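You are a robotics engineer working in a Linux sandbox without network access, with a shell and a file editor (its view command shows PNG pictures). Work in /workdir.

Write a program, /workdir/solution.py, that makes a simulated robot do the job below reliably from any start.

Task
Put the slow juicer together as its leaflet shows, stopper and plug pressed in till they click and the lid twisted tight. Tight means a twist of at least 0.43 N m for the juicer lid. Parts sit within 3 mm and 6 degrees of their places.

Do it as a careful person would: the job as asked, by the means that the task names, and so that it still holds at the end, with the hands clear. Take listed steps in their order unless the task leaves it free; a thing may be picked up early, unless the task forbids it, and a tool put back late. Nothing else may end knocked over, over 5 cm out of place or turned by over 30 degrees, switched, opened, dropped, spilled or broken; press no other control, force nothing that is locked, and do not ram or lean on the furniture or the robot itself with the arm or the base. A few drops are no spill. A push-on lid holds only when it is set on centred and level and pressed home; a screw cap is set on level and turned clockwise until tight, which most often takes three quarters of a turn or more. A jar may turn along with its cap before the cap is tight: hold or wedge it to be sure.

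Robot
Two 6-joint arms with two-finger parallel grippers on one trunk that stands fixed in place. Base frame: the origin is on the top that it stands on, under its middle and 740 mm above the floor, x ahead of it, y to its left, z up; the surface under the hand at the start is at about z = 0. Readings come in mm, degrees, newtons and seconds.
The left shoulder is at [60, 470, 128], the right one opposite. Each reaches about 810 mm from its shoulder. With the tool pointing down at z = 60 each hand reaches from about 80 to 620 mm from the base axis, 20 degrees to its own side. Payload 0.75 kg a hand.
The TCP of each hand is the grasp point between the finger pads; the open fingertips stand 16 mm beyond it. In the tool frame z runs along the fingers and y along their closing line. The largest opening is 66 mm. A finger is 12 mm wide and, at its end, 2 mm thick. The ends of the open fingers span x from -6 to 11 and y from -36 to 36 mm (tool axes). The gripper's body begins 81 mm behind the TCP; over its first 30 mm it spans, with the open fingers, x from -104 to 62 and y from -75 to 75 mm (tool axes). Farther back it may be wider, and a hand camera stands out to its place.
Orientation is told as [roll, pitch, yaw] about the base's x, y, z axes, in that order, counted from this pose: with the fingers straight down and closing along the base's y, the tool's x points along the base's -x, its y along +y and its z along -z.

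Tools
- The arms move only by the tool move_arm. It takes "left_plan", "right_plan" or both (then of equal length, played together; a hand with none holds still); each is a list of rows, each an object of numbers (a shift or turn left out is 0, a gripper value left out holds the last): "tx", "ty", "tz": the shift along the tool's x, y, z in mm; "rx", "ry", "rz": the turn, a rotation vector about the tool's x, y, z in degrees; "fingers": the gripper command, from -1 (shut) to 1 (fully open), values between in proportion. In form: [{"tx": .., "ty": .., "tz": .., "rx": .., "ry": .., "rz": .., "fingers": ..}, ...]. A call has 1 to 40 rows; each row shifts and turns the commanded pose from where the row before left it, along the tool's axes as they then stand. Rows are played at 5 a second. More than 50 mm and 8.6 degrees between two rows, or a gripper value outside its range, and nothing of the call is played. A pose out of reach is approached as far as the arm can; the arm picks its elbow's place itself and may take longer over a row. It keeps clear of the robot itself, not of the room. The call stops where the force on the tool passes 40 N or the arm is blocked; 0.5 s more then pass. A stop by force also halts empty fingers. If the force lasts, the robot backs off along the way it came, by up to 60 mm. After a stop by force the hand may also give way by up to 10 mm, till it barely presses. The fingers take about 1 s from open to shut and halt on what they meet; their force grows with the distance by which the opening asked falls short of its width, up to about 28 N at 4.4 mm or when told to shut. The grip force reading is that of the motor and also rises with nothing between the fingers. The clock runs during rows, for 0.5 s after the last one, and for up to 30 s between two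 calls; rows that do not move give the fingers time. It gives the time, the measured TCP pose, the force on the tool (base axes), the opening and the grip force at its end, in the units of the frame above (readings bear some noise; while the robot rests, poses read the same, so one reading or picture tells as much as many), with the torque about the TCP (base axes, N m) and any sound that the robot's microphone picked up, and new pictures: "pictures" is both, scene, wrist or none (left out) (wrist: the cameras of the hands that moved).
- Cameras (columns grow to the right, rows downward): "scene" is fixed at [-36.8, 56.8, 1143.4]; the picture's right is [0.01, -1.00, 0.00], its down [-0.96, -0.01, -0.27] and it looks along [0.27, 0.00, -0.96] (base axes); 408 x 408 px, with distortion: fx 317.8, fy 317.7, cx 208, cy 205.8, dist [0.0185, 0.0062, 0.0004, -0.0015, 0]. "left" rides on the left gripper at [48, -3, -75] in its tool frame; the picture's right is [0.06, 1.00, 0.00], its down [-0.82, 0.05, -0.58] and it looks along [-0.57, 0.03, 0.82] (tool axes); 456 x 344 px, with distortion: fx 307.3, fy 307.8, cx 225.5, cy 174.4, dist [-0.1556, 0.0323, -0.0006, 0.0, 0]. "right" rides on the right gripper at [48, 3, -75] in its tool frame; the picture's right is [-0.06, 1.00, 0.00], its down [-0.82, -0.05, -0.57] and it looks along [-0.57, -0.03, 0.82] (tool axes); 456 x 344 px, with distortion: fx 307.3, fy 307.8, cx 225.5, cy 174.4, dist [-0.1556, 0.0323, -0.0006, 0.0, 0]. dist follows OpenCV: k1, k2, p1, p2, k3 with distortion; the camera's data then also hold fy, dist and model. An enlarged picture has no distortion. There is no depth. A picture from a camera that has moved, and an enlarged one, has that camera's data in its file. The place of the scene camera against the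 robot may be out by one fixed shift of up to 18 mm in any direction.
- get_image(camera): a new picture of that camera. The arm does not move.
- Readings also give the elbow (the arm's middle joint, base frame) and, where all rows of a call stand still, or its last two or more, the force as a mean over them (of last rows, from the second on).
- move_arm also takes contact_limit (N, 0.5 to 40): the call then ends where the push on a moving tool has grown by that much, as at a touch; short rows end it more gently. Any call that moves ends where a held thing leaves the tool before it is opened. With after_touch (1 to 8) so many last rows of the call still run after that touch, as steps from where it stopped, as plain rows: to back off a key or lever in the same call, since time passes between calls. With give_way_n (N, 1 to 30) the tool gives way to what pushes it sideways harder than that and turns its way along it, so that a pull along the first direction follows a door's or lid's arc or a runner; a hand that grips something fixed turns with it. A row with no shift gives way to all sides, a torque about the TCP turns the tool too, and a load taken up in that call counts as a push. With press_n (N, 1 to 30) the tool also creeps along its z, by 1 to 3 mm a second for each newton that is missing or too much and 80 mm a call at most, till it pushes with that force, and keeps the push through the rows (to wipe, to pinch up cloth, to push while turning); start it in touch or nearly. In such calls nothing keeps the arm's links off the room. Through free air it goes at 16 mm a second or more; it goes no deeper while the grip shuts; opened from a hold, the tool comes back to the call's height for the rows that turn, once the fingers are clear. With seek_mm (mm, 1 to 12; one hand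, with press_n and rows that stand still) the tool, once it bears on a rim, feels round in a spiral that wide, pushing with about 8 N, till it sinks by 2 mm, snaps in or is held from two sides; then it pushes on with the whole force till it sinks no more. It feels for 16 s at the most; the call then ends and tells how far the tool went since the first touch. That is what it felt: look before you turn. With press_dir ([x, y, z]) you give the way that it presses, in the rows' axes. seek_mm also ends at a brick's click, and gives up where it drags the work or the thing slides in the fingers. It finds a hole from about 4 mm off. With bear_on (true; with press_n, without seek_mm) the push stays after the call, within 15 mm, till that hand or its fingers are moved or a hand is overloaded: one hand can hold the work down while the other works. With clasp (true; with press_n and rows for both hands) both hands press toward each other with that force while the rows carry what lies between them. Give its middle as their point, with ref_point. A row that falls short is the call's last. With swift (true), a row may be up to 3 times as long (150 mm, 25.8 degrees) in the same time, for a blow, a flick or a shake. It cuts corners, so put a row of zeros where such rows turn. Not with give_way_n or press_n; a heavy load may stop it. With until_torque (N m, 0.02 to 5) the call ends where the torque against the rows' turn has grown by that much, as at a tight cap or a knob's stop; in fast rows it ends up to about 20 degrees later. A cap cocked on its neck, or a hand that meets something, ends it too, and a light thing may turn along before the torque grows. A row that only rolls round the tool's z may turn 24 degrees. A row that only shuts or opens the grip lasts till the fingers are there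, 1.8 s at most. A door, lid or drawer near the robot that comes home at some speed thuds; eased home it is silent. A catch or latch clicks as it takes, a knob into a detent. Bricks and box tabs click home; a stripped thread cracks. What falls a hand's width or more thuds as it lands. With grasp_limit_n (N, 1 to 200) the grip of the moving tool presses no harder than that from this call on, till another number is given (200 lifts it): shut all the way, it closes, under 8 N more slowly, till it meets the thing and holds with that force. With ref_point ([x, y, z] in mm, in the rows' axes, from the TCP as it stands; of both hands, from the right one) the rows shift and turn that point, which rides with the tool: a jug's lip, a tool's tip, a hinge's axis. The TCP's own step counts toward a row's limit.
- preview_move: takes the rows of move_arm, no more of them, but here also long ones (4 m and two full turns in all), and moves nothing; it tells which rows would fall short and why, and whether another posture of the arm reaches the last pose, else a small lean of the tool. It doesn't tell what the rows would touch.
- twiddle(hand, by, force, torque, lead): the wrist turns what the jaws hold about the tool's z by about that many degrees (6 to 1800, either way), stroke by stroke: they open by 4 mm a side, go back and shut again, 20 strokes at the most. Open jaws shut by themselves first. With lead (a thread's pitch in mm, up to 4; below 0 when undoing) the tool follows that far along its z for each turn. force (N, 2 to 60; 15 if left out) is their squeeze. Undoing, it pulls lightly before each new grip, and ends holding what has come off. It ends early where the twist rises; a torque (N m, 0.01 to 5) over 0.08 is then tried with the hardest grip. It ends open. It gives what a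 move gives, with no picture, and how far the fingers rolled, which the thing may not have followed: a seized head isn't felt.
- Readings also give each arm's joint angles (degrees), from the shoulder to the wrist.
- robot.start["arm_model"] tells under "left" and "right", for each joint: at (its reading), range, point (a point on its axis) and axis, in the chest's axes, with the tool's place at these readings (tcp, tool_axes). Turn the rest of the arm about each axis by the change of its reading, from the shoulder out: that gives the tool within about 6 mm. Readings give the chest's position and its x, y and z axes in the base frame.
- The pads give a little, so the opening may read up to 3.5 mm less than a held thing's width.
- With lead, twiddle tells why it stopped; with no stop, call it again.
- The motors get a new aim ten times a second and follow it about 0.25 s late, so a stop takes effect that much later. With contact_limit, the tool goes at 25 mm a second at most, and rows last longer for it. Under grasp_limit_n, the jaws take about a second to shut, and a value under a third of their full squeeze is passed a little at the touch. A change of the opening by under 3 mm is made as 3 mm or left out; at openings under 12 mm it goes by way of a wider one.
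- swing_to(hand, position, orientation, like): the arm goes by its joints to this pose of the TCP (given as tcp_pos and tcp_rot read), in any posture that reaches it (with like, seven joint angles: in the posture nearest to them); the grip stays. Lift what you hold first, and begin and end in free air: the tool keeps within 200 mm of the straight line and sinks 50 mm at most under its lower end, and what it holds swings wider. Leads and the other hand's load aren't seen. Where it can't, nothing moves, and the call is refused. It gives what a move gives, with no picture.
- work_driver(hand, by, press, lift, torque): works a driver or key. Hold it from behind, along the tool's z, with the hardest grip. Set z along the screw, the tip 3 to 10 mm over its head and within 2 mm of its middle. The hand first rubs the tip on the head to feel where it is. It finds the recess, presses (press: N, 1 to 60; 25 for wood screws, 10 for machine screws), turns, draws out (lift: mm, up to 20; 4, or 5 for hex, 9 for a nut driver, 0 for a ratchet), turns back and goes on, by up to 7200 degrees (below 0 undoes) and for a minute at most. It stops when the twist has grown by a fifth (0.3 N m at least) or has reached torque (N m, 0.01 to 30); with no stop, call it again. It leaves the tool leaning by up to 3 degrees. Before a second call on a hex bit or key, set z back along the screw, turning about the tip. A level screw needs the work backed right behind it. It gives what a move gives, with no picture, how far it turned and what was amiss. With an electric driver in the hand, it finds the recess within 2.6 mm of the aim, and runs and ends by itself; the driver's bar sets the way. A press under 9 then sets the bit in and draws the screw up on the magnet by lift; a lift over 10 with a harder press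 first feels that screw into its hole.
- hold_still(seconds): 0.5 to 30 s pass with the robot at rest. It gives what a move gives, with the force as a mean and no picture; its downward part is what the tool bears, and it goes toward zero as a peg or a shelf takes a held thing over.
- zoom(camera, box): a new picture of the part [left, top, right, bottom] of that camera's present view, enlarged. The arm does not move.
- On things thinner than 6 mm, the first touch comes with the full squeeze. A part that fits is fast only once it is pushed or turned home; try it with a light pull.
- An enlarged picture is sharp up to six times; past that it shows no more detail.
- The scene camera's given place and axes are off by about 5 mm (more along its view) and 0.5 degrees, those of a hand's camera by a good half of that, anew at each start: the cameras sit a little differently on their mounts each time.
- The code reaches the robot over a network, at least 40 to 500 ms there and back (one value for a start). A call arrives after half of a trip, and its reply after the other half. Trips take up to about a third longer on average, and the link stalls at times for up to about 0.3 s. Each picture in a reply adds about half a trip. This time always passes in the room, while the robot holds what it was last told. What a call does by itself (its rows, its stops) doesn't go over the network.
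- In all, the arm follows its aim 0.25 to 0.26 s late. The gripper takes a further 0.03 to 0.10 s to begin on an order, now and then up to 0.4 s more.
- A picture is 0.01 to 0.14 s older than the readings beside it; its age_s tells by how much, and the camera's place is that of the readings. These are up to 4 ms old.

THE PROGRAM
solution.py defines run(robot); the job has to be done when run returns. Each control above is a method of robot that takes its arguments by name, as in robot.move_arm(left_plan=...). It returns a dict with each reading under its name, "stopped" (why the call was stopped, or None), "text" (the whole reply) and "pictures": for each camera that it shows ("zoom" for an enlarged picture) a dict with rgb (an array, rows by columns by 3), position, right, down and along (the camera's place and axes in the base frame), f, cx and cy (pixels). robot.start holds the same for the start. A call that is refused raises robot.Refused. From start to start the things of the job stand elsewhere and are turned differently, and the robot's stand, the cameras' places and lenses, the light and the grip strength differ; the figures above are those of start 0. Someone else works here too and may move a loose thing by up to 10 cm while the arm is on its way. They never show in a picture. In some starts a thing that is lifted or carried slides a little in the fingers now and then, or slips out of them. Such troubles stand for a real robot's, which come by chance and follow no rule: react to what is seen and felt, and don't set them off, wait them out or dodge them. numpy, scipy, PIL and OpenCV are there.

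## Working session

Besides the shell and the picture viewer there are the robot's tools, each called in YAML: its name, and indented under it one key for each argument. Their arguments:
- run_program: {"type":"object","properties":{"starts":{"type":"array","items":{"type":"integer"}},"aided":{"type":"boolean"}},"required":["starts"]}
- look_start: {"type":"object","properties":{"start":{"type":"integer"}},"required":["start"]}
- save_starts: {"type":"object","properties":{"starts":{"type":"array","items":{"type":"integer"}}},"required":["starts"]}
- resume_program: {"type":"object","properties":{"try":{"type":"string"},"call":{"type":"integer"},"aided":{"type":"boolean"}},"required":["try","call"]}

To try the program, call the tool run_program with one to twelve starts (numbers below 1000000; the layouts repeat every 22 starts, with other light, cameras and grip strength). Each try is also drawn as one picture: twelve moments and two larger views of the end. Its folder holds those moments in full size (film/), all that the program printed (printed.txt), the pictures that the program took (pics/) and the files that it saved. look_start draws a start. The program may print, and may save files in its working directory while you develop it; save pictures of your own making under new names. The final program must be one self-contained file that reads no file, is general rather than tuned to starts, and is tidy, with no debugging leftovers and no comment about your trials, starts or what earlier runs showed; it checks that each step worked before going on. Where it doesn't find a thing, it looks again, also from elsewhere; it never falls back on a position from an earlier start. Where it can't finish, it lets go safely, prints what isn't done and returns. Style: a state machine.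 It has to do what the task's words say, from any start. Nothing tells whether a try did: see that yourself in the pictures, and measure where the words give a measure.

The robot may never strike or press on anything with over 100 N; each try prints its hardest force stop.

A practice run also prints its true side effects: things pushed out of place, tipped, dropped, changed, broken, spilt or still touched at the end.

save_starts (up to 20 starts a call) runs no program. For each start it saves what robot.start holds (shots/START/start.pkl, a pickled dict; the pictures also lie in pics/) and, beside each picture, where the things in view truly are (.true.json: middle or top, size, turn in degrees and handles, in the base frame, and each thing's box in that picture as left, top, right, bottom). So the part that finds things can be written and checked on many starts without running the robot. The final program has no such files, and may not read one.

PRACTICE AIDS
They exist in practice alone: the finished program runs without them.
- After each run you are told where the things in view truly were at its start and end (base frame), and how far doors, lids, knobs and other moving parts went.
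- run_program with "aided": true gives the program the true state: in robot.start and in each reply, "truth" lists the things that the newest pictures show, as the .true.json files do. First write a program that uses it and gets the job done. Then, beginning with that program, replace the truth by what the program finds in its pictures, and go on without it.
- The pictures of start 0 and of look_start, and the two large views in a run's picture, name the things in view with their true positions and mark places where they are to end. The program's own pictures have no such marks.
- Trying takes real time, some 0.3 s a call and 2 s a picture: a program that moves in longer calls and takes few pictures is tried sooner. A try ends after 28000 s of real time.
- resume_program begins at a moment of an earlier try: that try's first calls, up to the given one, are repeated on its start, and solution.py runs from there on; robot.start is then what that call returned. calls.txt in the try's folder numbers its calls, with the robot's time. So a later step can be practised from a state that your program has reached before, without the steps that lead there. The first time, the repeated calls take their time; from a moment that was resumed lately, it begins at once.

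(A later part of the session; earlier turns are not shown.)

```bash
cd /workdir && cat src/d_arm.py src/e_room.py
```

```text
# ---------------------------------------------------------------- arms

class Trouble(Exception):
    """A step did not work; the remedy is the state to go on with, where the step knows one."""

    def __init__(self, complaint, remedy=None):
        super().__init__(complaint)
        self.remedy = remedy


JOINT_AXES = (2, 1, 1, 2, 1, 2)
LINKS = (shift(), shift(), shift(60, 0, 300), shift(0, 0, 300), shift(), shift())
HAND = 199.7
LOWEST = np.array([-170, -98, 21, -100, 14, -168.0])
HIGHEST = np.array([170, 65, 168, 100, 122, 168.0])
STIFFNESS = np.radians([43, 265, 227, 10.4, 37, 10.4]) * 1000    # N mm per degree
FINGERTIPS = np.array([2.5, 0.0, 16.0])
ROW_KEYS = ("tx", "ty", "tz", "rx", "ry", "rz")


def chain(joints):
    """The frames of the six joints and of the tool, from the shoulder."""
    frames = [np.eye(4)]
    for link, axis, angle in zip(LINKS, JOINT_AXES, joints):
        frames.append(frames[-1] @ link @ spin(axis, angle))
    return frames[1:] + [frames[-1] @ shift(0, 0, HAND)]


def solve(pose):
    """The elbow-up joint angles for a tool pose from the shoulder; a pose too far away stretches the arm."""
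    x, y, z = pose[:3, 3] - HAND * pose[:3, 2]
    reach, upper = math.hypot(x, y), math.hypot(60, 300)
    span = max(math.hypot(reach, z), 10.0)
    fold = math.acos(min(1.0, (upper ** 2 + span ** 2 - 300 ** 2) / (2 * upper * span)))
    rise = math.atan2(reach, z) - fold
    forearm = math.degrees(math.atan2(reach - upper * math.sin(rise), z - upper * math.cos(rise)))
    waist, shoulder = bearing((x, y)), math.degrees(rise - math.atan2(60, 300))
    wrist = (spin(2, waist) @ spin(1, forearm)).T @ pose
    return np.array([waist, shoulder, forearm - shoulder, bearing(wrist[:2, 2]), tilt(wrist),
                     bearing((-wrist[2, 0], wrist[2, 1]))])


class Arm:
    """One arm: its calibrated kinematics, and moves that allow for the sag and friction of its joints."""

    def __init__(self, robot, side):
        self.robot, self.side = robot, side
        self.outward = 1 if side == "left" else -1
        self.shoulder = shift(60, 470 * self.outward, 128)
        self.sounds = ""
        self.calibrate(np.zeros(18))
        self.note(robot.start)
        self.mount = inverse(self.reading) @ camera_pose(robot.start["pictures"][side])
        self.lose_track()

    def calibrate(self, errors):
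        """Takes the errors of the six joints, of the arm's stand and of the camera's mount."""
        self.errors = np.array(errors)
        self.stand = self.shoulder @ screw(errors[6:12])
        self.mount_error = screw(errors[12:])

    def note(self, reply):
        turn = Rotation.from_euler("xyz", reply[f"{self.side}_tcp_rot"], degrees=True).as_rotvec(degrees=True)
        self.reading = screw(np.r_[reply[f"{self.side}_tcp_pos"], turn]) @ TOOL_DOWN
        self.joints = solve(inverse(self.shoulder) @ self.reading)
        self.opening = reply[f"{self.side}_opening"]
        self.sounds += str(reply.get("heard") or "")
        self.reply = reply

    @property
    def empty(self):
        return self.opening < 0.8

    def frames(self, joints):
        return [self.stand @ frame for frame in chain(joints + self.errors[:6])]

    def tool(self, joints=None):
        return self.stand @ chain((self.joints if joints is None else joints) + self.errors[:6])[-1]

    def camera(self, joints=None):
        return self.tool(joints) @ self.mount @ self.mount_error

    def reach(self, pose, spare=0.0):
        """The joint readings at which the tool truly has this pose, or None."""
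        joints = solve(inverse(self.stand) @ pose) - self.errors[:6]
        return joints if ((joints > LOWEST + spare) & (joints < HIGHEST - spare)).all() else None

    def look(self):
        shot = self.robot.get_image(camera=self.side)["pictures"][self.side]
        return Picture(shot, self.camera(), [(Fingers(self.opening), self.tool())])

    @staticmethod
    def trailing(joints):
        """How far each joint rests from its command through weight, and through friction against its motion."""
        reach = norm(chain(joints)[3][:2, 3])
        return (np.array([0, 0.65 - 0.0036 * reach, -0.1, 0, 0, 0]),
                np.array([0.13, 0.45 + 0.0014 * reach, 0.45, 0.1, 0.2, 0.1]))

    def order(self, joints):
        """The pose to command so that the joints come to rest at these readings."""
        sag, friction = self.trailing(joints)
        return self.shoulder @ chain(joints + sag + friction * self.slack + self.trim)[-1]

    def pushing(self, point):
        """The force with which the shoulder, beyond its friction, pushes down at a point that rides with the tool."""
        lead = self.aim + self.trim - self.joints + self.trailing(self.aim)[1] * (self.slack - 1)
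        return lead[1] * STIFFNESS[1] / norm((apply(self.tool(), point) - self.stand[:3, 3])[:2])

    def lose_track(self):
        self.aim, self.slack, self.trim = self.joints, np.zeros(6), np.zeros(6)
        self.command, self.exact = self.reading, False

    def synchronise(self):
        """Makes the commanded pose known again, if a call has changed it by itself."""
        if self.exact:
            return
        self.lose_track()
        pose = self.order(self.aim)
        turn = Rotation.from_matrix((pose @ TOOL_DOWN)[:3, :3]).as_euler("xyz", degrees=True)
        with contextlib.suppress(self.robot.Refused):
            self.note(self.robot.swing_to(hand=self.side, position=pose[:3, 3].tolist(), orientation=turn.tolist(),
                                          like=list(self.reply[f"{self.side}_joint angles"])))
            self.command, self.exact = pose, True

    def play(self, rows, **options):
        for first in range(0, len(rows), 40):
            self.note(self.robot.move_arm(**{f"{self.side}_plan": rows[first:first + 40]}, **options))
            astray = first + 40 >= len(rows) and self.exact and norm((self.reading - self.command)[:3, 3]) > 45
            if self.reply["stopped"] or "short by" in self.reply["text"] or astray:
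                self.lose_track()
                raise Trouble(f"the {self.side} arm {self.reply['stopped'] or 'falls short'}")

    def rows(self, path, stride=48.0):
        """One row or more for each of these joint readings."""
        rows = []
        for joints in path:
            self.slack = np.clip(self.slack + (joints - self.aim) / (0.06, 0.5, 0.2, 0.2, 0.2, 0.2), -1, 1)
            self.aim, first, last = joints, self.command, self.order(joints)
            step = unscrew(inverse(first) @ last)
            count = 1 + int(max(norm(step[:3]) / stride, norm(step[3:]) / 8.3))
            for k in range(count):
                pose = between(first, last, (k + 1) / count)
                rows.append(dict(zip(ROW_KEYS, unscrew(inverse(self.command) @ pose).tolist())))
                self.command = pose
        return rows

    def follow(self, path, opening=None):
        rows = self.rows(path) + [{}]
        if opening is not None:
            rows[0]["fingers"] = opening / 33 - 1
        self.play(rows)

    def slide(self, pose, step=12.0, opening=None):
        """Moves straight to a pose, in rows of so many mm."""
        if self.reach(pose, -4) is None:
            raise Trouble(f"the {self.side} arm does not reach there")
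        first = self.tool(self.aim)
        way = unscrew(inverse(first) @ pose)
        count = 1 + int(max(norm(way[:3]), 4 * norm(way[3:])) / step)
        self.follow([solve(inverse(self.stand) @ between(first, pose, (k + 1) / count)) - self.errors[:6]
                     for k in range(count)], opening)

    def correct(self, pose):
        """Slides to a pose from where the tool really is, so that the joints' trailing so far is made up for."""
        self.trim += self.aim - self.joints
        self.aim = self.joints
        self.slide(pose, 4)

    def miss(self, pose, point):
        """The way from a point that rides with the tool to its place at this pose."""
        return apply(pose, point) - apply(self.tool(), point)

    def nudge(self, point, miss):
        """Adds a small level correction by the waist and wrist, whose friction is least."""
        share = np.array([1, 0, 0, 0.5, 1, 0])
        rates = np.array([self.miss(self.tool(self.joints + step), point) for step in np.diag(share)])[:, :2]
        step = 0.8 * share * (rates @ np.linalg.solve(rates.T @ rates + 0.3 * np.eye(2), miss[:2]))
        self.slack = np.clip(self.slack + step / (0.08, 1, 1, 0.3, 0.3, 1), -1, 1)
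        self.trim += step

    def settle(self, pose, point, tolerance=0.5):
        """Brings a point that rides with the tool straight over or under its place at this pose."""
        for _ in range(7):
            if norm(self.miss(pose, point)[:2]) < tolerance:
                break
            self.nudge(point, self.miss(pose, point))
            self.follow([self.aim])

    def sink(self, pose, point, stride=3.5, near=0.0, widest=np.inf):
        """Lowers the tool to a pose in short steps and returns the height left.

        It ends early where the tool bears on something, merely stalls if it is that near, or the fingers are spread.
        """
        steered, stalled = np.zeros(2), 0.0
        for _ in range(40):
            miss = self.miss(pose, point)
            if miss[2] > -0.7 or self.opening > widest:
                break
            wanted = steered + miss[:2]
            wanted *= 5 / max(5.0, norm(wanted))
            self.nudge(point, wanted - steered)
            steered, step = wanted, min(stride, max(1.5, 0.3 - miss[2]))
            self.slide(shift(0, 0, (apply(self.tool(self.aim), point) - apply(pose, point))[2] - step) @ pose, 2.5)
            stalled = stalled + step if self.miss(pose, point)[2] - miss[2] < 0.4 * step else 0.0
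            if self.pushing(point) > 6 and stalled or stalled > (4 if -miss[2] < near else 10):
                break
        return -self.miss(pose, point)[2]

    def line_up(self, pose, point, clear, tolerance):
        """Comes from at least 11 mm higher to a clear height straight above a pose."""
        self.correct(shift(0, 0, clear + 7) @ pose)
        self.sink(shift(0, 0, clear) @ pose, point)
        self.settle(pose, point, tolerance)

    def come_down(self, pose, point, clear, tolerance, near=0.0):
        self.line_up(pose, point, clear, tolerance)
        return self.sink(pose, point, near=near)

    def rise(self, height):
        self.aim, self.trim = self.joints, np.zeros(6)
        self.slide(shift(0, 0, height) @ self.tool(), 5)

    def bear_down(self, pose, point, force):
        """Holds the tool over a pose at its present height, and pushes straight down at a point that rides with it."""
        pose = shift(0, 0, -self.miss(pose, point)[2]) @ pose
        aim = self.reach(pose, -4)
        if aim is None:
            raise Trouble(f"the {self.side} arm does not reach there")
        self.trim = np.array([frame[:3, axis] @ np.cross(apply(pose, point) - frame[:3, 3], -force * UP)
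                              for frame, axis in zip(self.frames(aim), JOINT_AXES)]) / STIFFNESS
        self.aim, self.slack = aim, np.clip(self.trim / 0.2, -1, 1)
        self.play(self.rows([aim], 5) + [{}, {}])

    def press(self, force):
        """Lets the arm's own control push straight down with this force for a while."""
        down = self.tool()[:3, :3].T @ -UP
        self.note(self.robot.move_arm(**{f"{self.side}_plan": [{}] * 12}, press_n=force, press_dir=down.tolist()))
        self.lose_track()

    def roll(self, angle):
        """Turns the last joint; returns the torque against a clockwise turn, seen from above."""
        count = 1 + int(abs(angle) / 8)
        self.follow([self.aim + (0, 0, 0, 0, 0, angle * (k + 1) / count) for k in range(count)])
        return self.reply[f"{self.side}_wrist_torque"][2]

    def grip(self, opening, force=200):
        """Sets the fingers to an opening, or shuts them with a limited force."""
        self.play([{"fingers": opening / 33 - 1}] + [{}] * 4, grasp_limit_n=force)

# ---------------------------------------------------------------- room

def box_points(low, high, spacing=20):
    axes = [np.linspace(a, b, 2 + int((b - a) / spacing)) for a, b in zip(low, high)]
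    return np.stack(np.meshgrid(*axes), -1).reshape(-1, 3)


def table_points(low, high, step):
    return np.array([(x, y, 0.0) for x in np.arange(low[0], high[0], step) for y in np.arange(low[1], high[1], step)])


HAND_BODY = np.concatenate([box_points((-36, -83, -106), (36, 83, -66), 25), box_points((42, -26, -98), (70, 26, -66)),
                            box_points((-110, -28, -141), (-40, 28, -79), 25)])
FINGER = np.array([(2.5 + side * (6 + 0.3 * depth), thick, 16 - depth) for side in (-1, 0, 1) for depth, thick in
                   ((0, 2), (8, 5), (16, 8), (24, 13), (31, 17), (43, 22), (56, 26), (70, 26))])
SHEET = np.array([(x, y, z) for x, z in ((-97, 0), (40, 270), (100, 0)) for y in (-205, 205)], float)
MAST = [np.r_[circle(47, 0)[0], circle(47, 45)[0], circle(32, 110)[0]], np.r_[circle(22, 90)[0], circle(22, 650, -190)[0]]]
SURE, LIKELY, POSSIBLE = 0.48, 0.3, 0.15    # scores of a part's sighting


def hand_points(opening):
    finger = FINGER + (0, opening / 2, 0)
    return np.concatenate([finger, finger * (1, -1, 1), HAND_BODY])


def bodies(arm, joints):
    """The corners of an arm's stand, links and hand."""
    _, shoulder, elbow, wrist, _, _, tool = arm.frames(joints)
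    ends = [frame[:3, 3] for frame in (shoulder, elbow, wrist, tool @ shift(0, 0, -100))]
    cube = box_points((-35,) * 3, (35,) * 3, 100)
    stand = np.r_[box_points((-220, -55, -128), (55, 55, -60), 300), cube, circle(100, -116)[0]]
    return [np.r_[a + cube, b + cube] for a, b in zip(ends, ends[1:])] + [
        apply(arm.stand, stand), apply(tool, hand_points(arm.opening))]


class Room:
    """What stands where, and how near the arms come to it."""

    def __init__(self):
        self.poses, self.seated = {}, set()
        self.leaflet = shift(2000)
        self.last_seen, self.in_vain, self.strayed = {}, {name: [] for name in SHAPES}, set()

    def lose(self, name):
        """Notes that a part isn't where it was thought to be."""
        self.in_vain[name].append(self.poses.pop(name)[:3, 3])

    def doubt(self, name, places):
        """How much speaks against a part having got to these places."""
        doubt = np.clip((norm(places - self.last_seen.get(name, places)) - 110) / 1000, 0, 0.25)
        return doubt + sum(0.2 * (norm(places - place) < 30) for place in self.in_vain[name])

    def adopt(self, sightings, least):
        """Takes the best of these triples of score, name and pose for true, as far as they leave each other room."""
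        for score, name, pose in sorted(sightings, key=by_score, reverse=True):
            inside = self.gaps(apply(pose, SHAPES[name].skin), table=False, fixtures=False) < -2
            if score > least and name not in self.poses and inside.mean() < 0.1:
                self.poses[name] = pose
                if name in self.last_seen or score < SURE or tilt(pose) > 10:
                    self.strayed.add(name)
                else:
                    self.last_seen[name] = pose[:3, 3]

    def seat(self, part):
        return self.poses[part.parent] @ shift(part.x, 0, part.z)

    def shift(self, change, names):
        self.poses.update({name: change @ self.poses[name] for name in names})

    def resting_spots(self):
        """Where a part that has fallen may lie: on the table, and on the level faces of the juicer."""
        spots, square = [table_points(*TABLE, 4)], table_points((-180, -72), (180, 72), 3)
        radius = norm(square)
        faces = [(Base.TRAY, radius > 67), (Base.DECK + Drum.FLOOR * ("drum" in self.seated), radius < 54)]
        spots += [apply(self.poses["base"], square[inside] + height * UP) for height, inside in faces]
        return np.concatenate(spots)

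    def blockers(self, but=None):
        return [(SHAPES[name], pose) for name, pose in self.poses.items() if name != but]

    def gaps(self, points, but=None, table=True, fixtures=True):
        """How far each point is from the leaflet, the table, the robot's stands, what lies beyond them, and the parts."""
        sheet = apply(inverse(self.leaflet), points)
        gaps = np.maximum(box_gap(sheet, (-97, -205, 0), (100, 205, 270)),
                          0.44 * (sheet[:, 2] - 12) - 0.9 * (sheet[:, 0] + 97))
        if table:
            gaps = np.minimum(gaps, points[:, 2] + 6)
        if fixtures:
            stands = np.c_[points[:, 0] - 60, np.abs(points[:, 1]) - 470, points[:, 2]]
            gaps = np.minimum.reduce([
                gaps, cylinder_gap(points, 47, 0, 85), box_gap(points, (-300, -32, 0), (22, 32, 900)),
                cylinder_gap(stands, 100, 0, 15), cylinder_gap(stands, 68, 0, 150),
                box_gap(points, (150, 440, 0), (900, 1200, 40)), box_gap(points, (0, -1200, 0), (900, -600, 60)),
                box_gap(points, (350, -1200, 0), (900, -720, 270))])
        for name, pose in self.poses.items():
            shape = SHAPES[name]
            near = norm(points - pose[:3, 3]) < shape.bound + shape.height / 2 + 70
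            if name != but and near.any():
                gaps[near] = np.minimum(gaps[near], shape.gap(apply(inverse(pose), points[near]), name in self.seated))
        return gaps

    def clearance(self, arm, path, points, but=None):
        """The least gap along a path of joint readings, of the arm's links and of points that ride with the tool."""
        spots, radii = [], []
        for joints in path:
            _, _, elbow, wrist, _, _, tool = arm.frames(joints)
            spots += [apply(tool, points), np.linspace(elbow[:3, 3], wrist[:3, 3], 7),
                      apply(tool, [(0, 0, -130), (0, 0, -165)])]
            radii += [np.zeros(len(points)), np.full(9, 42.0)]
        return float((self.gaps(np.concatenate(spots), but) - np.concatenate(radii)).min())

    def route(self, arm, goal, points):
        """Up, over and down to the goal's joint readings, no higher and no more roundabout than it takes."""
        pairs = sorted(itertools.product(self.risers(arm, arm.aim, points), self.risers(arm, goal, points)),
                       key=lambda pair: len(pair[0][0]) + len(pair[1][0]))
        random = np.random.default_rng(len(self.seated))
        ways = [(pair, np.zeros(6)) for pair in pairs]
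        ways += [(pairs[random.integers(len(pairs))], random.normal(size=6) * (0, 10, 15, 15, 15, 50))
                 for _ in range(200)]
        best, best_score = None, -np.inf
        for ((up, up_gap), (down, down_gap)), detour in ways:
            if best_score >= (14 if detour.any() else 28):
                break
            count = 2 + int(max(norm(arm.tool(up[-1])[:3, 3] - arm.tool(down[-1])[:3, 3]) / 24,
                                (np.abs(up[-1] - down[-1]) + 2 * np.abs(detour)).max() / 5))
            shares = np.linspace(0, 1, count + 1)
            shares = (shares + shares ** 2 * (3 - 2 * shares))[:, None] / 2
            over = list(np.clip(up[-1] + (down[-1] - up[-1]) * shares + detour * np.sin(np.pi * shares),
                                np.minimum(LOWEST, np.minimum(up[-1], down[-1])), HIGHEST + 2))
            if min(up_gap, down_gap) > best_score + 1:
                score = min(self.clearance(arm, over, points), up_gap, down_gap, 28.0)
                if score > best_score + 1 or score == 28:
                    best, best_score = up[1:] + over + down[::-1][1:], score
        if best_score < 5:
            raise Trouble(f"the {arm.side} arm has no free way")
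        return best

    def risers(self, arm, joints, points):
        """Ways up from these joint readings, of growing height, each with its clearance."""
        pose, path, ways, gap = arm.tool(joints), [joints], [], np.inf
        spare = max(0.0, 28 - self.clearance(arm, path, points))
        for rise in range(0, 280, 20):
            if rise:
                higher = arm.reach(shift(0, 0, 20) @ pose)
                stretched = higher is None or higher[2] < min(32, path[-1][2])
                path = path + [path[-1] - (0, 2.5, 0, 0, 0, 0) if stretched else higher]
                pose = arm.tool(path[-1])
                gap = min(gap, self.clearance(arm, path[-1:], points) + spare)
            if rise in (0, 40, 80, 140, 200, 260):
                ways.append((path, gap))
        return ways
```

```bash
cd /workdir && cat src/f_parts.py src/g_scene.py
```

```text
# ---------------------------------------------------------------- parts and grasps

@dataclass
class Part:
    """Where a part belongs and how the fingers take it."""

    name: str
    parent: str             # what it is seated on
    x: float                # its seat in the parent's frame
    z: float
    entry: float            # how far it is lowered from where it first meets what is there
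    offset: float           # from its axis to the middle of what the fingers take
    width: float            # of what the fingers take
    tips: float             # height of the fingertips on it
    squashes: tuple = (1,)  # the shares of its width that the grip may leave it
    squeeze: float = 200
    drop: float = 0.0       # how far above the seat it is let go
    spare: float = 16.0     # by how much the fingers open wider than what they take
    depth: float = 0.0      # how much farther the fingers reach along the tool
    leans: tuple = None     # the least and most that the tool may lean against the part's axis

    @property
    def shape(self):
        return SHAPES[self.name]

    @property
    def opening(self):
        return min(66.0, self.width + self.spare)

    def grasp(self, turn, lean, side):
        """The tool's pose in the part's frame; it leans about the closing line."""
        tips = shift(0, side * self.offset, self.tips + 6 * abs(math.sin(math.radians(lean))))
        depth = self.depth + 3 * (abs(lean) > 60)
        return spin(2, turn) @ tips @ spin(1, -lean) @ TOOL_DOWN @ shift(*depth * UP - FINGERTIPS)

    def holds(self):
        """The ways to take the part when it has toppled. The auger would swing if it were held by its pin."""
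        other = [replace(self, **{"offset": 0, **OTHER_HOLDS[self.name]})] if self.name in OTHER_HOLDS else []
        return other + [self] * (self.name != "auger")


PARTS = [
    Part("pulp cup", "base", Base.RING_X, Base.TRAY, 5, 34.3, 3, 54),
    Part("juice cup", "base", -Base.RING_X, Base.TRAY, 5, 34.3, 3, 54),
    Part("sieve", "juice cup", 0, 56, 7, 32.1, 10, 17, (0.63, 0.66, 0.7, 0.75), drop=7),
    Part("drum", "base", 0, Base.DECK, 34, 56.1, 4, 30),
    Part("stopper", "drum", Drum.JUICE_X, 14, 9, 0, 20, 12, (0.93,)),
    Part("plug", "drum", Drum.PULP_X, 14, 9, 0, 28, 12, (0.93,)),
    Part("seal", "base", 0, 110, 10, 0, 24, 1.5, (0.81,), 6, drop=22),
    Part("cage", "base", 0, 110, 45, 45.25, 4.5, 47.5, spare=11),
    Part("strainer", "base", 0, 110, 55, 39.25, 4.5, 59.5),
    Part("auger", "base", 0, 120, 52, 0, 13.5, 58),
    Part("lid", "base", 0, 145.3, 9, 0, 43.4, 69, drop=3),
    Part("hopper", "base", 0, 225, 12, 45.75, 4.5, 27),
    Part("pusher", "base", 0, 194.3, 66, 0, 24.6, 60),
]
# How else the fingers take a toppled part: across its body, or by its lower end.
OTHER_HOLDS = {"auger": {"width": 50, "tips": 31, "depth": 4}, "pusher": {"width": 34, "tips": 22},
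               "stopper": {"tips": 9}, "plug": {"tips": 9}, "strainer": {"width": 58, "tips": 1},
               "sieve": {"width": 56, "tips": 2}, "seal": {"tips": -2.5}, "hopper": {"width": 52, "tips": 0},
               "cage": {"offset": 47.75, "width": 9.5, "tips": -1, "leans": (120, 150)}}
BUNGS = ("stopper", "plug")
STANDING_FREE = ("pulp cup", "juice cup", "sieve")
BACK = shift(0, 0, -55)
LEANS = [0] + [side * lean for lean in (10, 20, 30, 40, 50, 60, 75, 90, 105, 120, 135, 150) for side in (1, -1)]
TURNS = np.arange(0, 360, 15.0)


@dataclass
class Move:
    """One carry of a part, to its seat or to a free spot of the table."""

    part: Part
    arm: Arm
    grasp: np.ndarray       # the tool in the part's frame
    source: np.ndarray
    target: np.ndarray
    to_seat: bool
    cost: float
    touch_up: bool = False  # the part stands in its seat under a spout and is only shifted a little
    holding: bool = False
    setbacks: int = 0

    @property
    def entry(self):
        return self.part.entry if self.to_seat and not self.touch_up else 1.0

    @property
    def foot(self):
        """The middle of the part's underside, in the tool frame."""
        return inverse(self.grasp)[:3, 3]

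    def tool(self, height=0.0):
        """The tool's pose with the part so far above its target."""
        return shift(0, 0, height) @ self.target @ self.grasp

    def height(self):
        return -self.arm.miss(self.tool(), self.foot)[2]


def awkwardness(room, arm, part, pose, rise, limit):
    """How ill a tool pose suits the arm, with the ways up and back from it, and how little room the hand has."""
    path = []
    for stop in (pose, shift(0, 0, rise) @ pose, pose @ BACK):
        path.append(arm.reach(stop, 3))
        if path[-1] is None:
            return np.inf
    _, _, elbow, roll, pitch, twist = np.abs(path).T
    cost = ((max(0, 40 - elbow.min()) / 14) ** 2 + (max(0, 60 - elbow[0]) / 18) ** 2 + (roll.max() / 60) ** 2
            + (twist.max() / 200) ** 2 + (max(0, twist.max() - 148) / 12) ** 2
            + (max(0, 35 - pitch.min()) / 10) ** 2 + (max(0, pitch.max() - 108) / 7) ** 2)
    if part.name in (*BUNGS, "seal") and pose[2, 3] > Base.DECK:
        cost += (max(0, 68 - elbow[0]) / 8) ** 2
    gap = room.clearance(arm, path, hand_points(part.opening), part.name) if cost < limit else -np.inf
    return cost + 3 * (max(0, 14 - gap) / 10) ** 2 + 8 * max(0, 1.5 - gap)


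def rolled(pose):
    """The pose of a round part turned about its axis till its y axis is level."""
    return pose @ spin(2, bearing(pose[2, :2]))


def best_turn(room, arm, part, place, grasp, rise, limit=45.0):
    """The cost and pose of the turn about the part's own axis at which a grasp suits this place best."""
    best, lying = (np.inf, place), 45 < tilt(place) < 135
    if lying:
        place = rolled(place)
    for turn in (0,) if part.shape.keyed else (0, 180) if lying else TURNS:
        turned = place @ spin(2, turn)
        cost = awkwardness(room, arm, part, turned @ grasp, rise, min(limit, best[0]))
        if cost < min(limit, best[0]):
            best = cost, turned
    return best


def plan_move(room, arms, part, source, target, to_seat, limit=20.0):
    """The move whose arm and grasp suit both the place where the part is and its target, or None."""
    best, least = None, (tilt(source) + tilt(target)) / 2
    low, high = part.leans or (0, 60 if part.offset or least < 60 else 150)
    for lean, arm, side, turn in itertools.product(LEANS, arms, (1, -1) if part.offset else (1,),
                                                   TURNS if part.shape.keyed else (0,)):
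        grasp, cost = part.grasp(turn, lean, side), ((abs(lean) - least) / 20) ** 2
        if cost >= limit or not low <= abs(lean) <= high:
            continue
        picking, taken = best_turn(room, arm, part, source, grasp, 30, limit - cost)
        if cost + picking < limit:
            rise = part.entry + 22 if to_seat else 28
            putting, put = best_turn(room, arm, part, target, grasp, rise, limit - cost - picking)
            if cost + picking + putting < limit:
                limit = cost + picking + putting
                best = Move(part, arm, grasp, taken, put, to_seat, limit)
    return best


def free_spots(room, part, near):
    """Places on the table with room for the part and the fingers, well apart, the nearest to a point first."""
    spots = table_points((130, -400), (580, 330), 20)
    gaps = np.min([room.gaps(spots + (0, 0, z), part.name, table=False) for z in (8, 45)], axis=0)
    spots = spots[gaps > part.shape.bound + 20]
    while len(spots):
        spot = spots[np.argmin(norm(spots[:, :2] - near[:2]))]
        spots = spots[norm(spots - spot) > 45]
        yield standing(*spot, bearing(room.poses["base"][:, 0]))


def plan(room, arms, part):
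    """The part's next move: to its seat, or first to a spot where it stands better for that; None if there is none."""
    source, seat = room.poses[part.name], shift(0, 0, part.drop) @ room.seat(part)
    toppled = tilt(source) > 45
    best = None if toppled else plan_move(room, arms, part, source, seat, True)
    hold, limit = part.holds()[-1] if toppled else part, best.cost - 6 if best else 36.0
    for spot in itertools.islice(free_spots(room, part, (source + seat)[:3, 3] / 2), 24 * (tilt(source) < 115)):
        if limit < 4:
            break
        onward = plan_move(room, arms, part, spot, seat, True, min(limit, 20))
        move = onward and plan_move(room, arms, hold, source, spot, False, min(limit - onward.cost, 24))
        if move:
            best, limit = move, move.cost + onward.cost - 4
    if toppled:
        best = plan_laying(room, arms, part, source, 2 * best.cost - 12 if best else 40.0) or best
    if toppled and part.shape.bound < 20 and (not best or best.cost > 11):
        best = plan_lifting_out(room, arms, part, source, best.cost - 6 if best else 36.0) or best
    return best


def roomy_spots(room, part, source):
    """Free spots on the part's side of the table, where the hand can lean far."""
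    return itertools.islice(free_spots(room, part, np.array([380, -400 if source[1, 3] < 0 else 300])), 10)


def plan_lifting_out(room, arms, part, source, limit):
    """The move that takes a small toppled part out of a narrow place just as it lies, or None."""
    source, bottom = rolled(source), apply(source, part.shape.points)[:, 2].min()
    place = standing(*apply(source, (0, 0, part.shape.height / 2))[:2], bottom, bearing(source[:, 2]))
    hold = replace(part, tips=3, width=2 * part.shape.bound, spare=9, squashes=(1,))
    for spot in itertools.takewhile(lambda spot: norm((spot - place)[:2, 3]) > 40, roomy_spots(room, part, source)):
        move = plan_move(room, arms, hold, place, spot, False, limit)
        if move:
            lie = inverse(move.source) @ source
            return replace(move, grasp=inverse(lie) @ move.grasp, source=source, target=move.target @ lie)
    return None


def plan_laying(room, arms, part, source, limit):
    """The move that lays a toppled part on its side such that it can then be stood up, or None."""
    best, holds = None, part.holds()[:None if tilt(source) < 115 else 1]
    tipped = shift(0, 0, -apply(spin(1, 70), part.shape.points)[:, 2].min()) @ spin(1, 70)
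    rest = min(part.shape.rests() + [tipped], key=lambda pose: abs(tilt(pose) - 90))
    rest = shift(*apply(rest, (0, 0, part.shape.height / 2)) * (-1, -1, 0)) @ rest
    for spot in roomy_spots(room, part, source):
        for yaw in range(0, 360, 30) if limit > 4 else ():
            lying = spot @ spin(2, yaw) @ rest
            onward = plan_move(room, arms, part.holds()[-1], lying, spot, False, min(limit, 20) / 2)
            for hold in holds if onward else ():
                move = plan_move(room, arms, hold, source, lying, False, limit - 2 * onward.cost)
                if move:
                    best, limit = move, move.cost + 2 * onward.cost - 2
    return best


# ---------------------------------------------------------------- calibration

ERROR_SPREAD = np.array([0.6, 0.6, 0.6, 3, 3, 3, 8, 8, 4, 0.5, 0.5, 0.5, 2.5, 2.5, 2.5, 0.4, 0.4, 0.4])


def viewpoint(arm, point, turn, pitch, roll, distance):
    """The tool pose from which the hand's camera looks at a point; turn counts from the arm's own bearing."""
    heading = bearing(point - arm.shoulder[:3, 3])
    pose = spin(2, heading) @ spin(1, -pitch) @ spin(0, roll) @ spin(2, turn) @ TOOL_DOWN
    camera = pose @ arm.mount
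    pose[:3, 3] = point - distance * camera[:3, 2] - camera[:3, 3]
    return pose


def adjust(arm, base, base_spread, sightings):
    """Fits the arm's errors and the base's place to sightings (joints, base in the camera, weight)."""
    def placed(values):
        return base @ standing(values[18], values[19], 0, values[20])

    def misses(values):
        arm.calibrate(values[:18])
        out = [values / np.r_[ERROR_SPREAD, base_spread]]
        for joints, seen, weight in sightings:
            miss = weight @ unscrew(inverse(arm.camera(joints) @ seen) @ placed(values))
            out.append(miss / (1 + miss @ miss / 40) ** 0.35)
        return np.concatenate(out)

    values = least_squares(misses, np.r_[arm.errors, 0, 0, 0], x_scale=np.r_[ERROR_SPREAD, base_spread]).x
    arm.calibrate(values[:18])
    return placed(values)


def sighting(joints, picture, found):
    doubt = np.linalg.inv(found.information + 1e-3 * np.eye(6)) + np.diag([0.25, 0.25, 0.25, 0.08, 0.08, 0.08]) ** 2
    return joints, inverse(picture.pose) @ found.pose, np.linalg.cholesky(np.linalg.inv(doubt)).T


# ---------------------------------------------------------------- finding the parts

TABLE = np.array([(-60.0, -700.0), (820.0, 520.0)])
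TILES = [(x, y) for x in (200, 540) for y in (-420, -80, 260)]
WORKSPACE = table_points((0, -600), (700, 400), 20)


def parking(arm, swing=60, reach=400):
    return arm.shoulder @ spin(2, swing * arm.outward) @ shift(reach, 0, 192) @ TOOL_DOWN


def least_hiding(arm, eye, weights):
    """The parking pose in which an arm hides the least of the weighted workspace from an eye."""
    def hidden(pose):
        shadows = [eye + (corners - eye) * eye[2] / np.maximum(eye[2] - corners[:, 2:], 50)
                   for corners in bodies(arm, arm.reach(pose))]
        behind = np.any([Delaunay(shadow[:, :2]).find_simplex(WORKSPACE[:, :2]) >= 0 for shadow in shadows], axis=0)
        return weights[behind].sum() / weights.sum() + 0.01 * (pose != parking(arm)).any()

    return min((parking(arm, swing, reach) for swing in (0, 30, 60, 90) for reach in (280, 400)), key=hidden)


def overhead(robot):
    """Enlarged pictures of the scene camera, joined into one that looks straight down, at a pixel to the mm."""
    whole = robot.get_image(camera="scene")["pictures"]["scene"]
    view = Picture(whole)
    shots = [whole]
    for x, y in TILES:
        middle = np.array([x, y, 30.0])
        half = min(210 * view.scale(middle), view.size.min() / 2)
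        centre = np.clip(view.project(middle), half, view.size - half)
        box = np.r_[centre - half, centre + half].tolist()
        shots.append(robot.zoom(camera="scene", box=box)["pictures"]["zoom"])
    return join(shots)


def join(shots):
    (x, y, height), (near, right), (far, left) = shots[0]["position"], *TABLE + [(-20, -70), (20, 70)]
    floor = np.stack(np.meshgrid(np.arange(far, near, -1), np.arange(left, right, -1), [0.0], indexing="ij"), -1)[:, :, 0]
    rgb, weights = np.zeros(floor.shape, np.float32), np.full(floor.shape[:2], 1e-6, np.float32)
    for shot in shots:
        view = Picture(shot)
        pixels = view.project(floor).astype(np.float32)
        inside = np.minimum(pixels, view.size - 1 - pixels).min(-1)
        weight = np.clip(inside, 0, 20 if shot is not shots[0] else 0.01)
        rgb += weight[..., None] * cv2.remap(shot["rgb"], pixels, None, cv2.INTER_CUBIC)
        weights += weight
    return {"rgb": (rgb / weights[..., None]).astype(np.uint8), "position": (x, y, height), "right": (0, -1, 0),
            "down": (-1, 0, 0), "along": (0, 0, -1), "f": height, "cx": left - y, "cy": far - x}


def rating(found, colour):
    """How much speaks for a thing resting in a pose; that it stands upright is likelier than that it is upside down."""
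    return found.merit * (0.4 + colour) * (0.9 if tilt(found.pose) > 150 else 1)


def tints(picture):
    """Every pixel's colour, in the terms of COLOURS."""
    red, green, blue = np.moveaxis(np.log(picture.plain + 0.03), -1, 0)
    light = (red + green + blue) / 3
    table = table_points((50, -450), (520, 350), 10)
    table = table[picture.sees(table, ())]
    light -= np.median(light[picture.index(picture.project(table))] if len(table) else light)
    return np.dstack([red - green, blue - green, light])


class Finder:
    """Searches a picture for things that rest on the table, by their colours and edges."""

    def __init__(self, picture, room, backdrop=None):
        self.picture, self.room, self.colours = picture, room, tints(picture)
        self.shade = 1.0 if picture.blockers else 0.35     # a hand casts shadows, and its camera sees little table
        self.fresh = np.ones(picture.hidden.shape, np.float32)
        if backdrop:
            change = np.abs(np.log((picture.plain + 0.03) / (backdrop.plain + 0.03))).max(2)
            self.fresh = np.clip(np.maximum(change / 0.2, backdrop.hidden), 0.2, 1)

    def likeness(self, name, index=...):
        """From 1 for pixels of this thing's colour down to 0; those that look like the backdrop count for little."""
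        colour = np.array(COLOURS[name], np.float32)
        spread = np.r_[0.1 + 0.2 * np.abs(colour[:2]), self.shade].astype(np.float32)
        return self.fresh[index] / (1 + (((self.colours[index] - colour) / spread) ** 2).sum(-1) / 4) ** 2

    def leaflet(self):
        """The leaflet's place, from the front edge of the sheet behind the base, or None."""
        base = self.room.poses["base"]
        xs, ys = base[0, 3] + np.arange(120, 450, 2.0), base[1, 3] + np.arange(-400, 400, 4.0)
        spots = np.stack(np.meshgrid(xs, ys, [0.0], indexing="ij"), -1)[:, :, 0]
        paper = self.likeness("leaflet", self.picture.index(self.picture.project(spots))) > 0.4
        share = cv2.blur(paper.astype(np.float32), (104, 3))
        rows = np.flatnonzero(share.max(1) > 0.7)
        if len(rows):
            row = share[min(rows[0] + 2, len(xs) - 1)]
            return standing(xs[rows[0]] + 92, ys[row > row.max() - 0.02].mean())
        return None

    def matches(self, shape, rest, alike, spots):
        """How well a shape in this rest pose matches at each spot."""
        picture, scores = self.picture, np.zeros(len(spots))
        cells = spots[:, 0] // 130 * 100 + spots[:, 1] // 130
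        for cell in np.unique(cells):
            middle = spots[cells == cell].mean(0)
            pose, offsets = shift(*middle) @ rest, (spots[cells == cell] - middle)[:, None]
            points, tangents = outline(picture, shape, pose, ())
            if len(points) >= 8:
                every = 1 + len(points) // 70
                points, skin = apply(pose, points[::every]), apply(pose, shape.skin[::3])
                skin = skin[picture.sees(skin, [(shape, pose)])]
                normals = picture.normals(points, tangents[::every] @ pose[:3, :3].T)
                edges = picture.nearness(picture.project(points + offsets), normals, 3 * picture.scale(middle))
                colour = alike[picture.index(picture.project(skin + offsets))].sum(1) / max(len(skin), 1)
                scores[cells == cell] = edges.mean(1) * (0.4 + colour)
        return scores

    def colour(self, name, pose):
        """How well the picture has the thing's colour where it would show."""
        skin = apply(pose, SHAPES[name].skin)
        skin = skin[self.picture.sees(skin, [(SHAPES[name], pose), *self.room.blockers(name.replace("spouts", "drum"))])]
        return self.likeness(name, self.picture.index(self.picture.project(skin))).sum() / (len(skin) + 3)

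    def in_view(self, name, pose):
        return self.picture.holds(apply(pose, SHAPES[name].skin)).mean() > 0.6

    def confirm(self, name, guess):
        """The score and pose of a thing that rests near the guess."""
        shape = SHAPES[name]
        frame = shift(*apply(guess, (0, 0, shape.height / 2)))
        spread = (3, 3, 0, 0, 0, 5 * (shape.keyed or 1 < tilt(guess) < 179))
        guess = self.turn_drum(guess) if name == "drum" else guess
        found = fit([self.picture], shape, guess, spread, frame, self.room.blockers(name))
        return rating(found, self.colour(name, found.pose)), found.pose

    def turn_drum(self, drum):
        """The drum's pose with the turn at which its black spouts show best, the narrow and the wide one."""
        turns = sorted(range(0, 180, 5), key=lambda turn: -self.colour("spouts", drum @ spin(2, turn)))
        other = next(turn for turn in turns if 20 < abs(turn - turns[0]) < 160)
        fits = [fit([self.picture], SHAPES["spouts"], drum @ spin(2, turn + half), (2.5, 2.5, 0, 0, 0, 4),
                    blockers=self.room.blockers("drum")) for turn in (turns[0], other) for half in (0, 180)]
        return max(fits, key=lambda found: (found.merit + 1) * (1 + self.colour("spouts", found.pose))).pose

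    def candidates(self, name, rests, spots, count=4):
        """The best places for a thing among these spots, as pairs of score and pose."""
        picture, shape, alike = self.picture, SHAPES[name], self.likeness(name)
        spots, guesses, unexplained = spots[picture.holds(spots)], [], alike.copy()
        for other, pose in self.room.blockers("base"):
            hull = cv2.convexHull(picture.project(apply(pose, other.points)).astype(np.int32))
            cv2.fillConvexPoly(unexplained, hull, 0.1)
        for rest in rests if len(spots) else ():
            middle = apply(rest, (0, 0, shape.height / 2))
            width = 1 + int(min(2 * shape.radius, 110) * picture.scale(spots.mean(0)))
            promise = cv2.blur(unexplained, (width, width))[picture.index(picture.project(spots + middle[2] * UP))]
            promise *= np.exp(-5 * self.room.doubt(name, spots))
            yaws = range(0, 180, 12) if shape.keyed else range(0, 360, 15) if 1 < tilt(rest) < 179 else (0,)
            hopeful, own = spots[np.argsort(-promise)[:12000 if len(yaws) == 1 else 3000]], []
            for yaw in yaws:
                pose = spin(2, yaw) @ shift(-middle[0], -middle[1]) @ rest
                scores = self.matches(shape, pose, alike, hopeful)
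                for _ in range(count):
                    best = np.argmax(scores)
                    own.append((scores[best], shift(*hopeful[best]) @ pose))
                    scores[norm(hopeful - hopeful[best]) < shape.radius / 2] = 0
            guesses += sorted(own, key=by_score)[-count:]
        return sorted((self.confirm(name, guess) for _, guess in guesses), key=by_score, reverse=True)

    def sightings(self, names, spots, toppled):
        """Triples of score, name and pose for the spots where these parts seem to rest."""
        within_reach = np.hypot(spots[:, 0] - 60, np.abs(spots[:, 1]) - 470) < 700
        spots = spots[within_reach & (self.room.gaps(spots + 6 * UP, table=False, fixtures=False) > 0)]
        return [(score - self.room.doubt(name, pose[:3, 3]), name, pose) for name in names
                for score, pose in self.candidates(name, SHAPES[name].rests()[:None if toppled else 1], spots)
                if score > LIKELY - 0.03 and self.in_view(name, pose)]


def best_rest(finders, name, spots, rough):
    """The score and pose that best explain several pictures of a part: at rest on a spot, or near a rough guess."""
    shape, blockers, best = SHAPES[name], finders[0].room.blockers(name), (0.0, None)
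    guesses = [guess for finder in finders for rest in shape.rests() for guess in finder.candidates(name, [rest], spots, 2)]
    guesses = [(guess, (3, 3, 3, 5, 5, 6)) for _, guess in sorted(guesses, key=by_score)[-14:]]
    for guess, spread in guesses + [(guess, (5, 5, 6, 10, 10, 4)) for guess in rough]:
        found = fit([finder.picture for finder in finders], shape, guess, spread,
                    shift(*apply(guess, (0, 0, shape.height / 2))), blockers)
        colour = np.mean([finder.colour(name, found.pose) for finder in finders])
        best = max(best, (rating(found, colour), found.pose), key=by_score)
    return best
```

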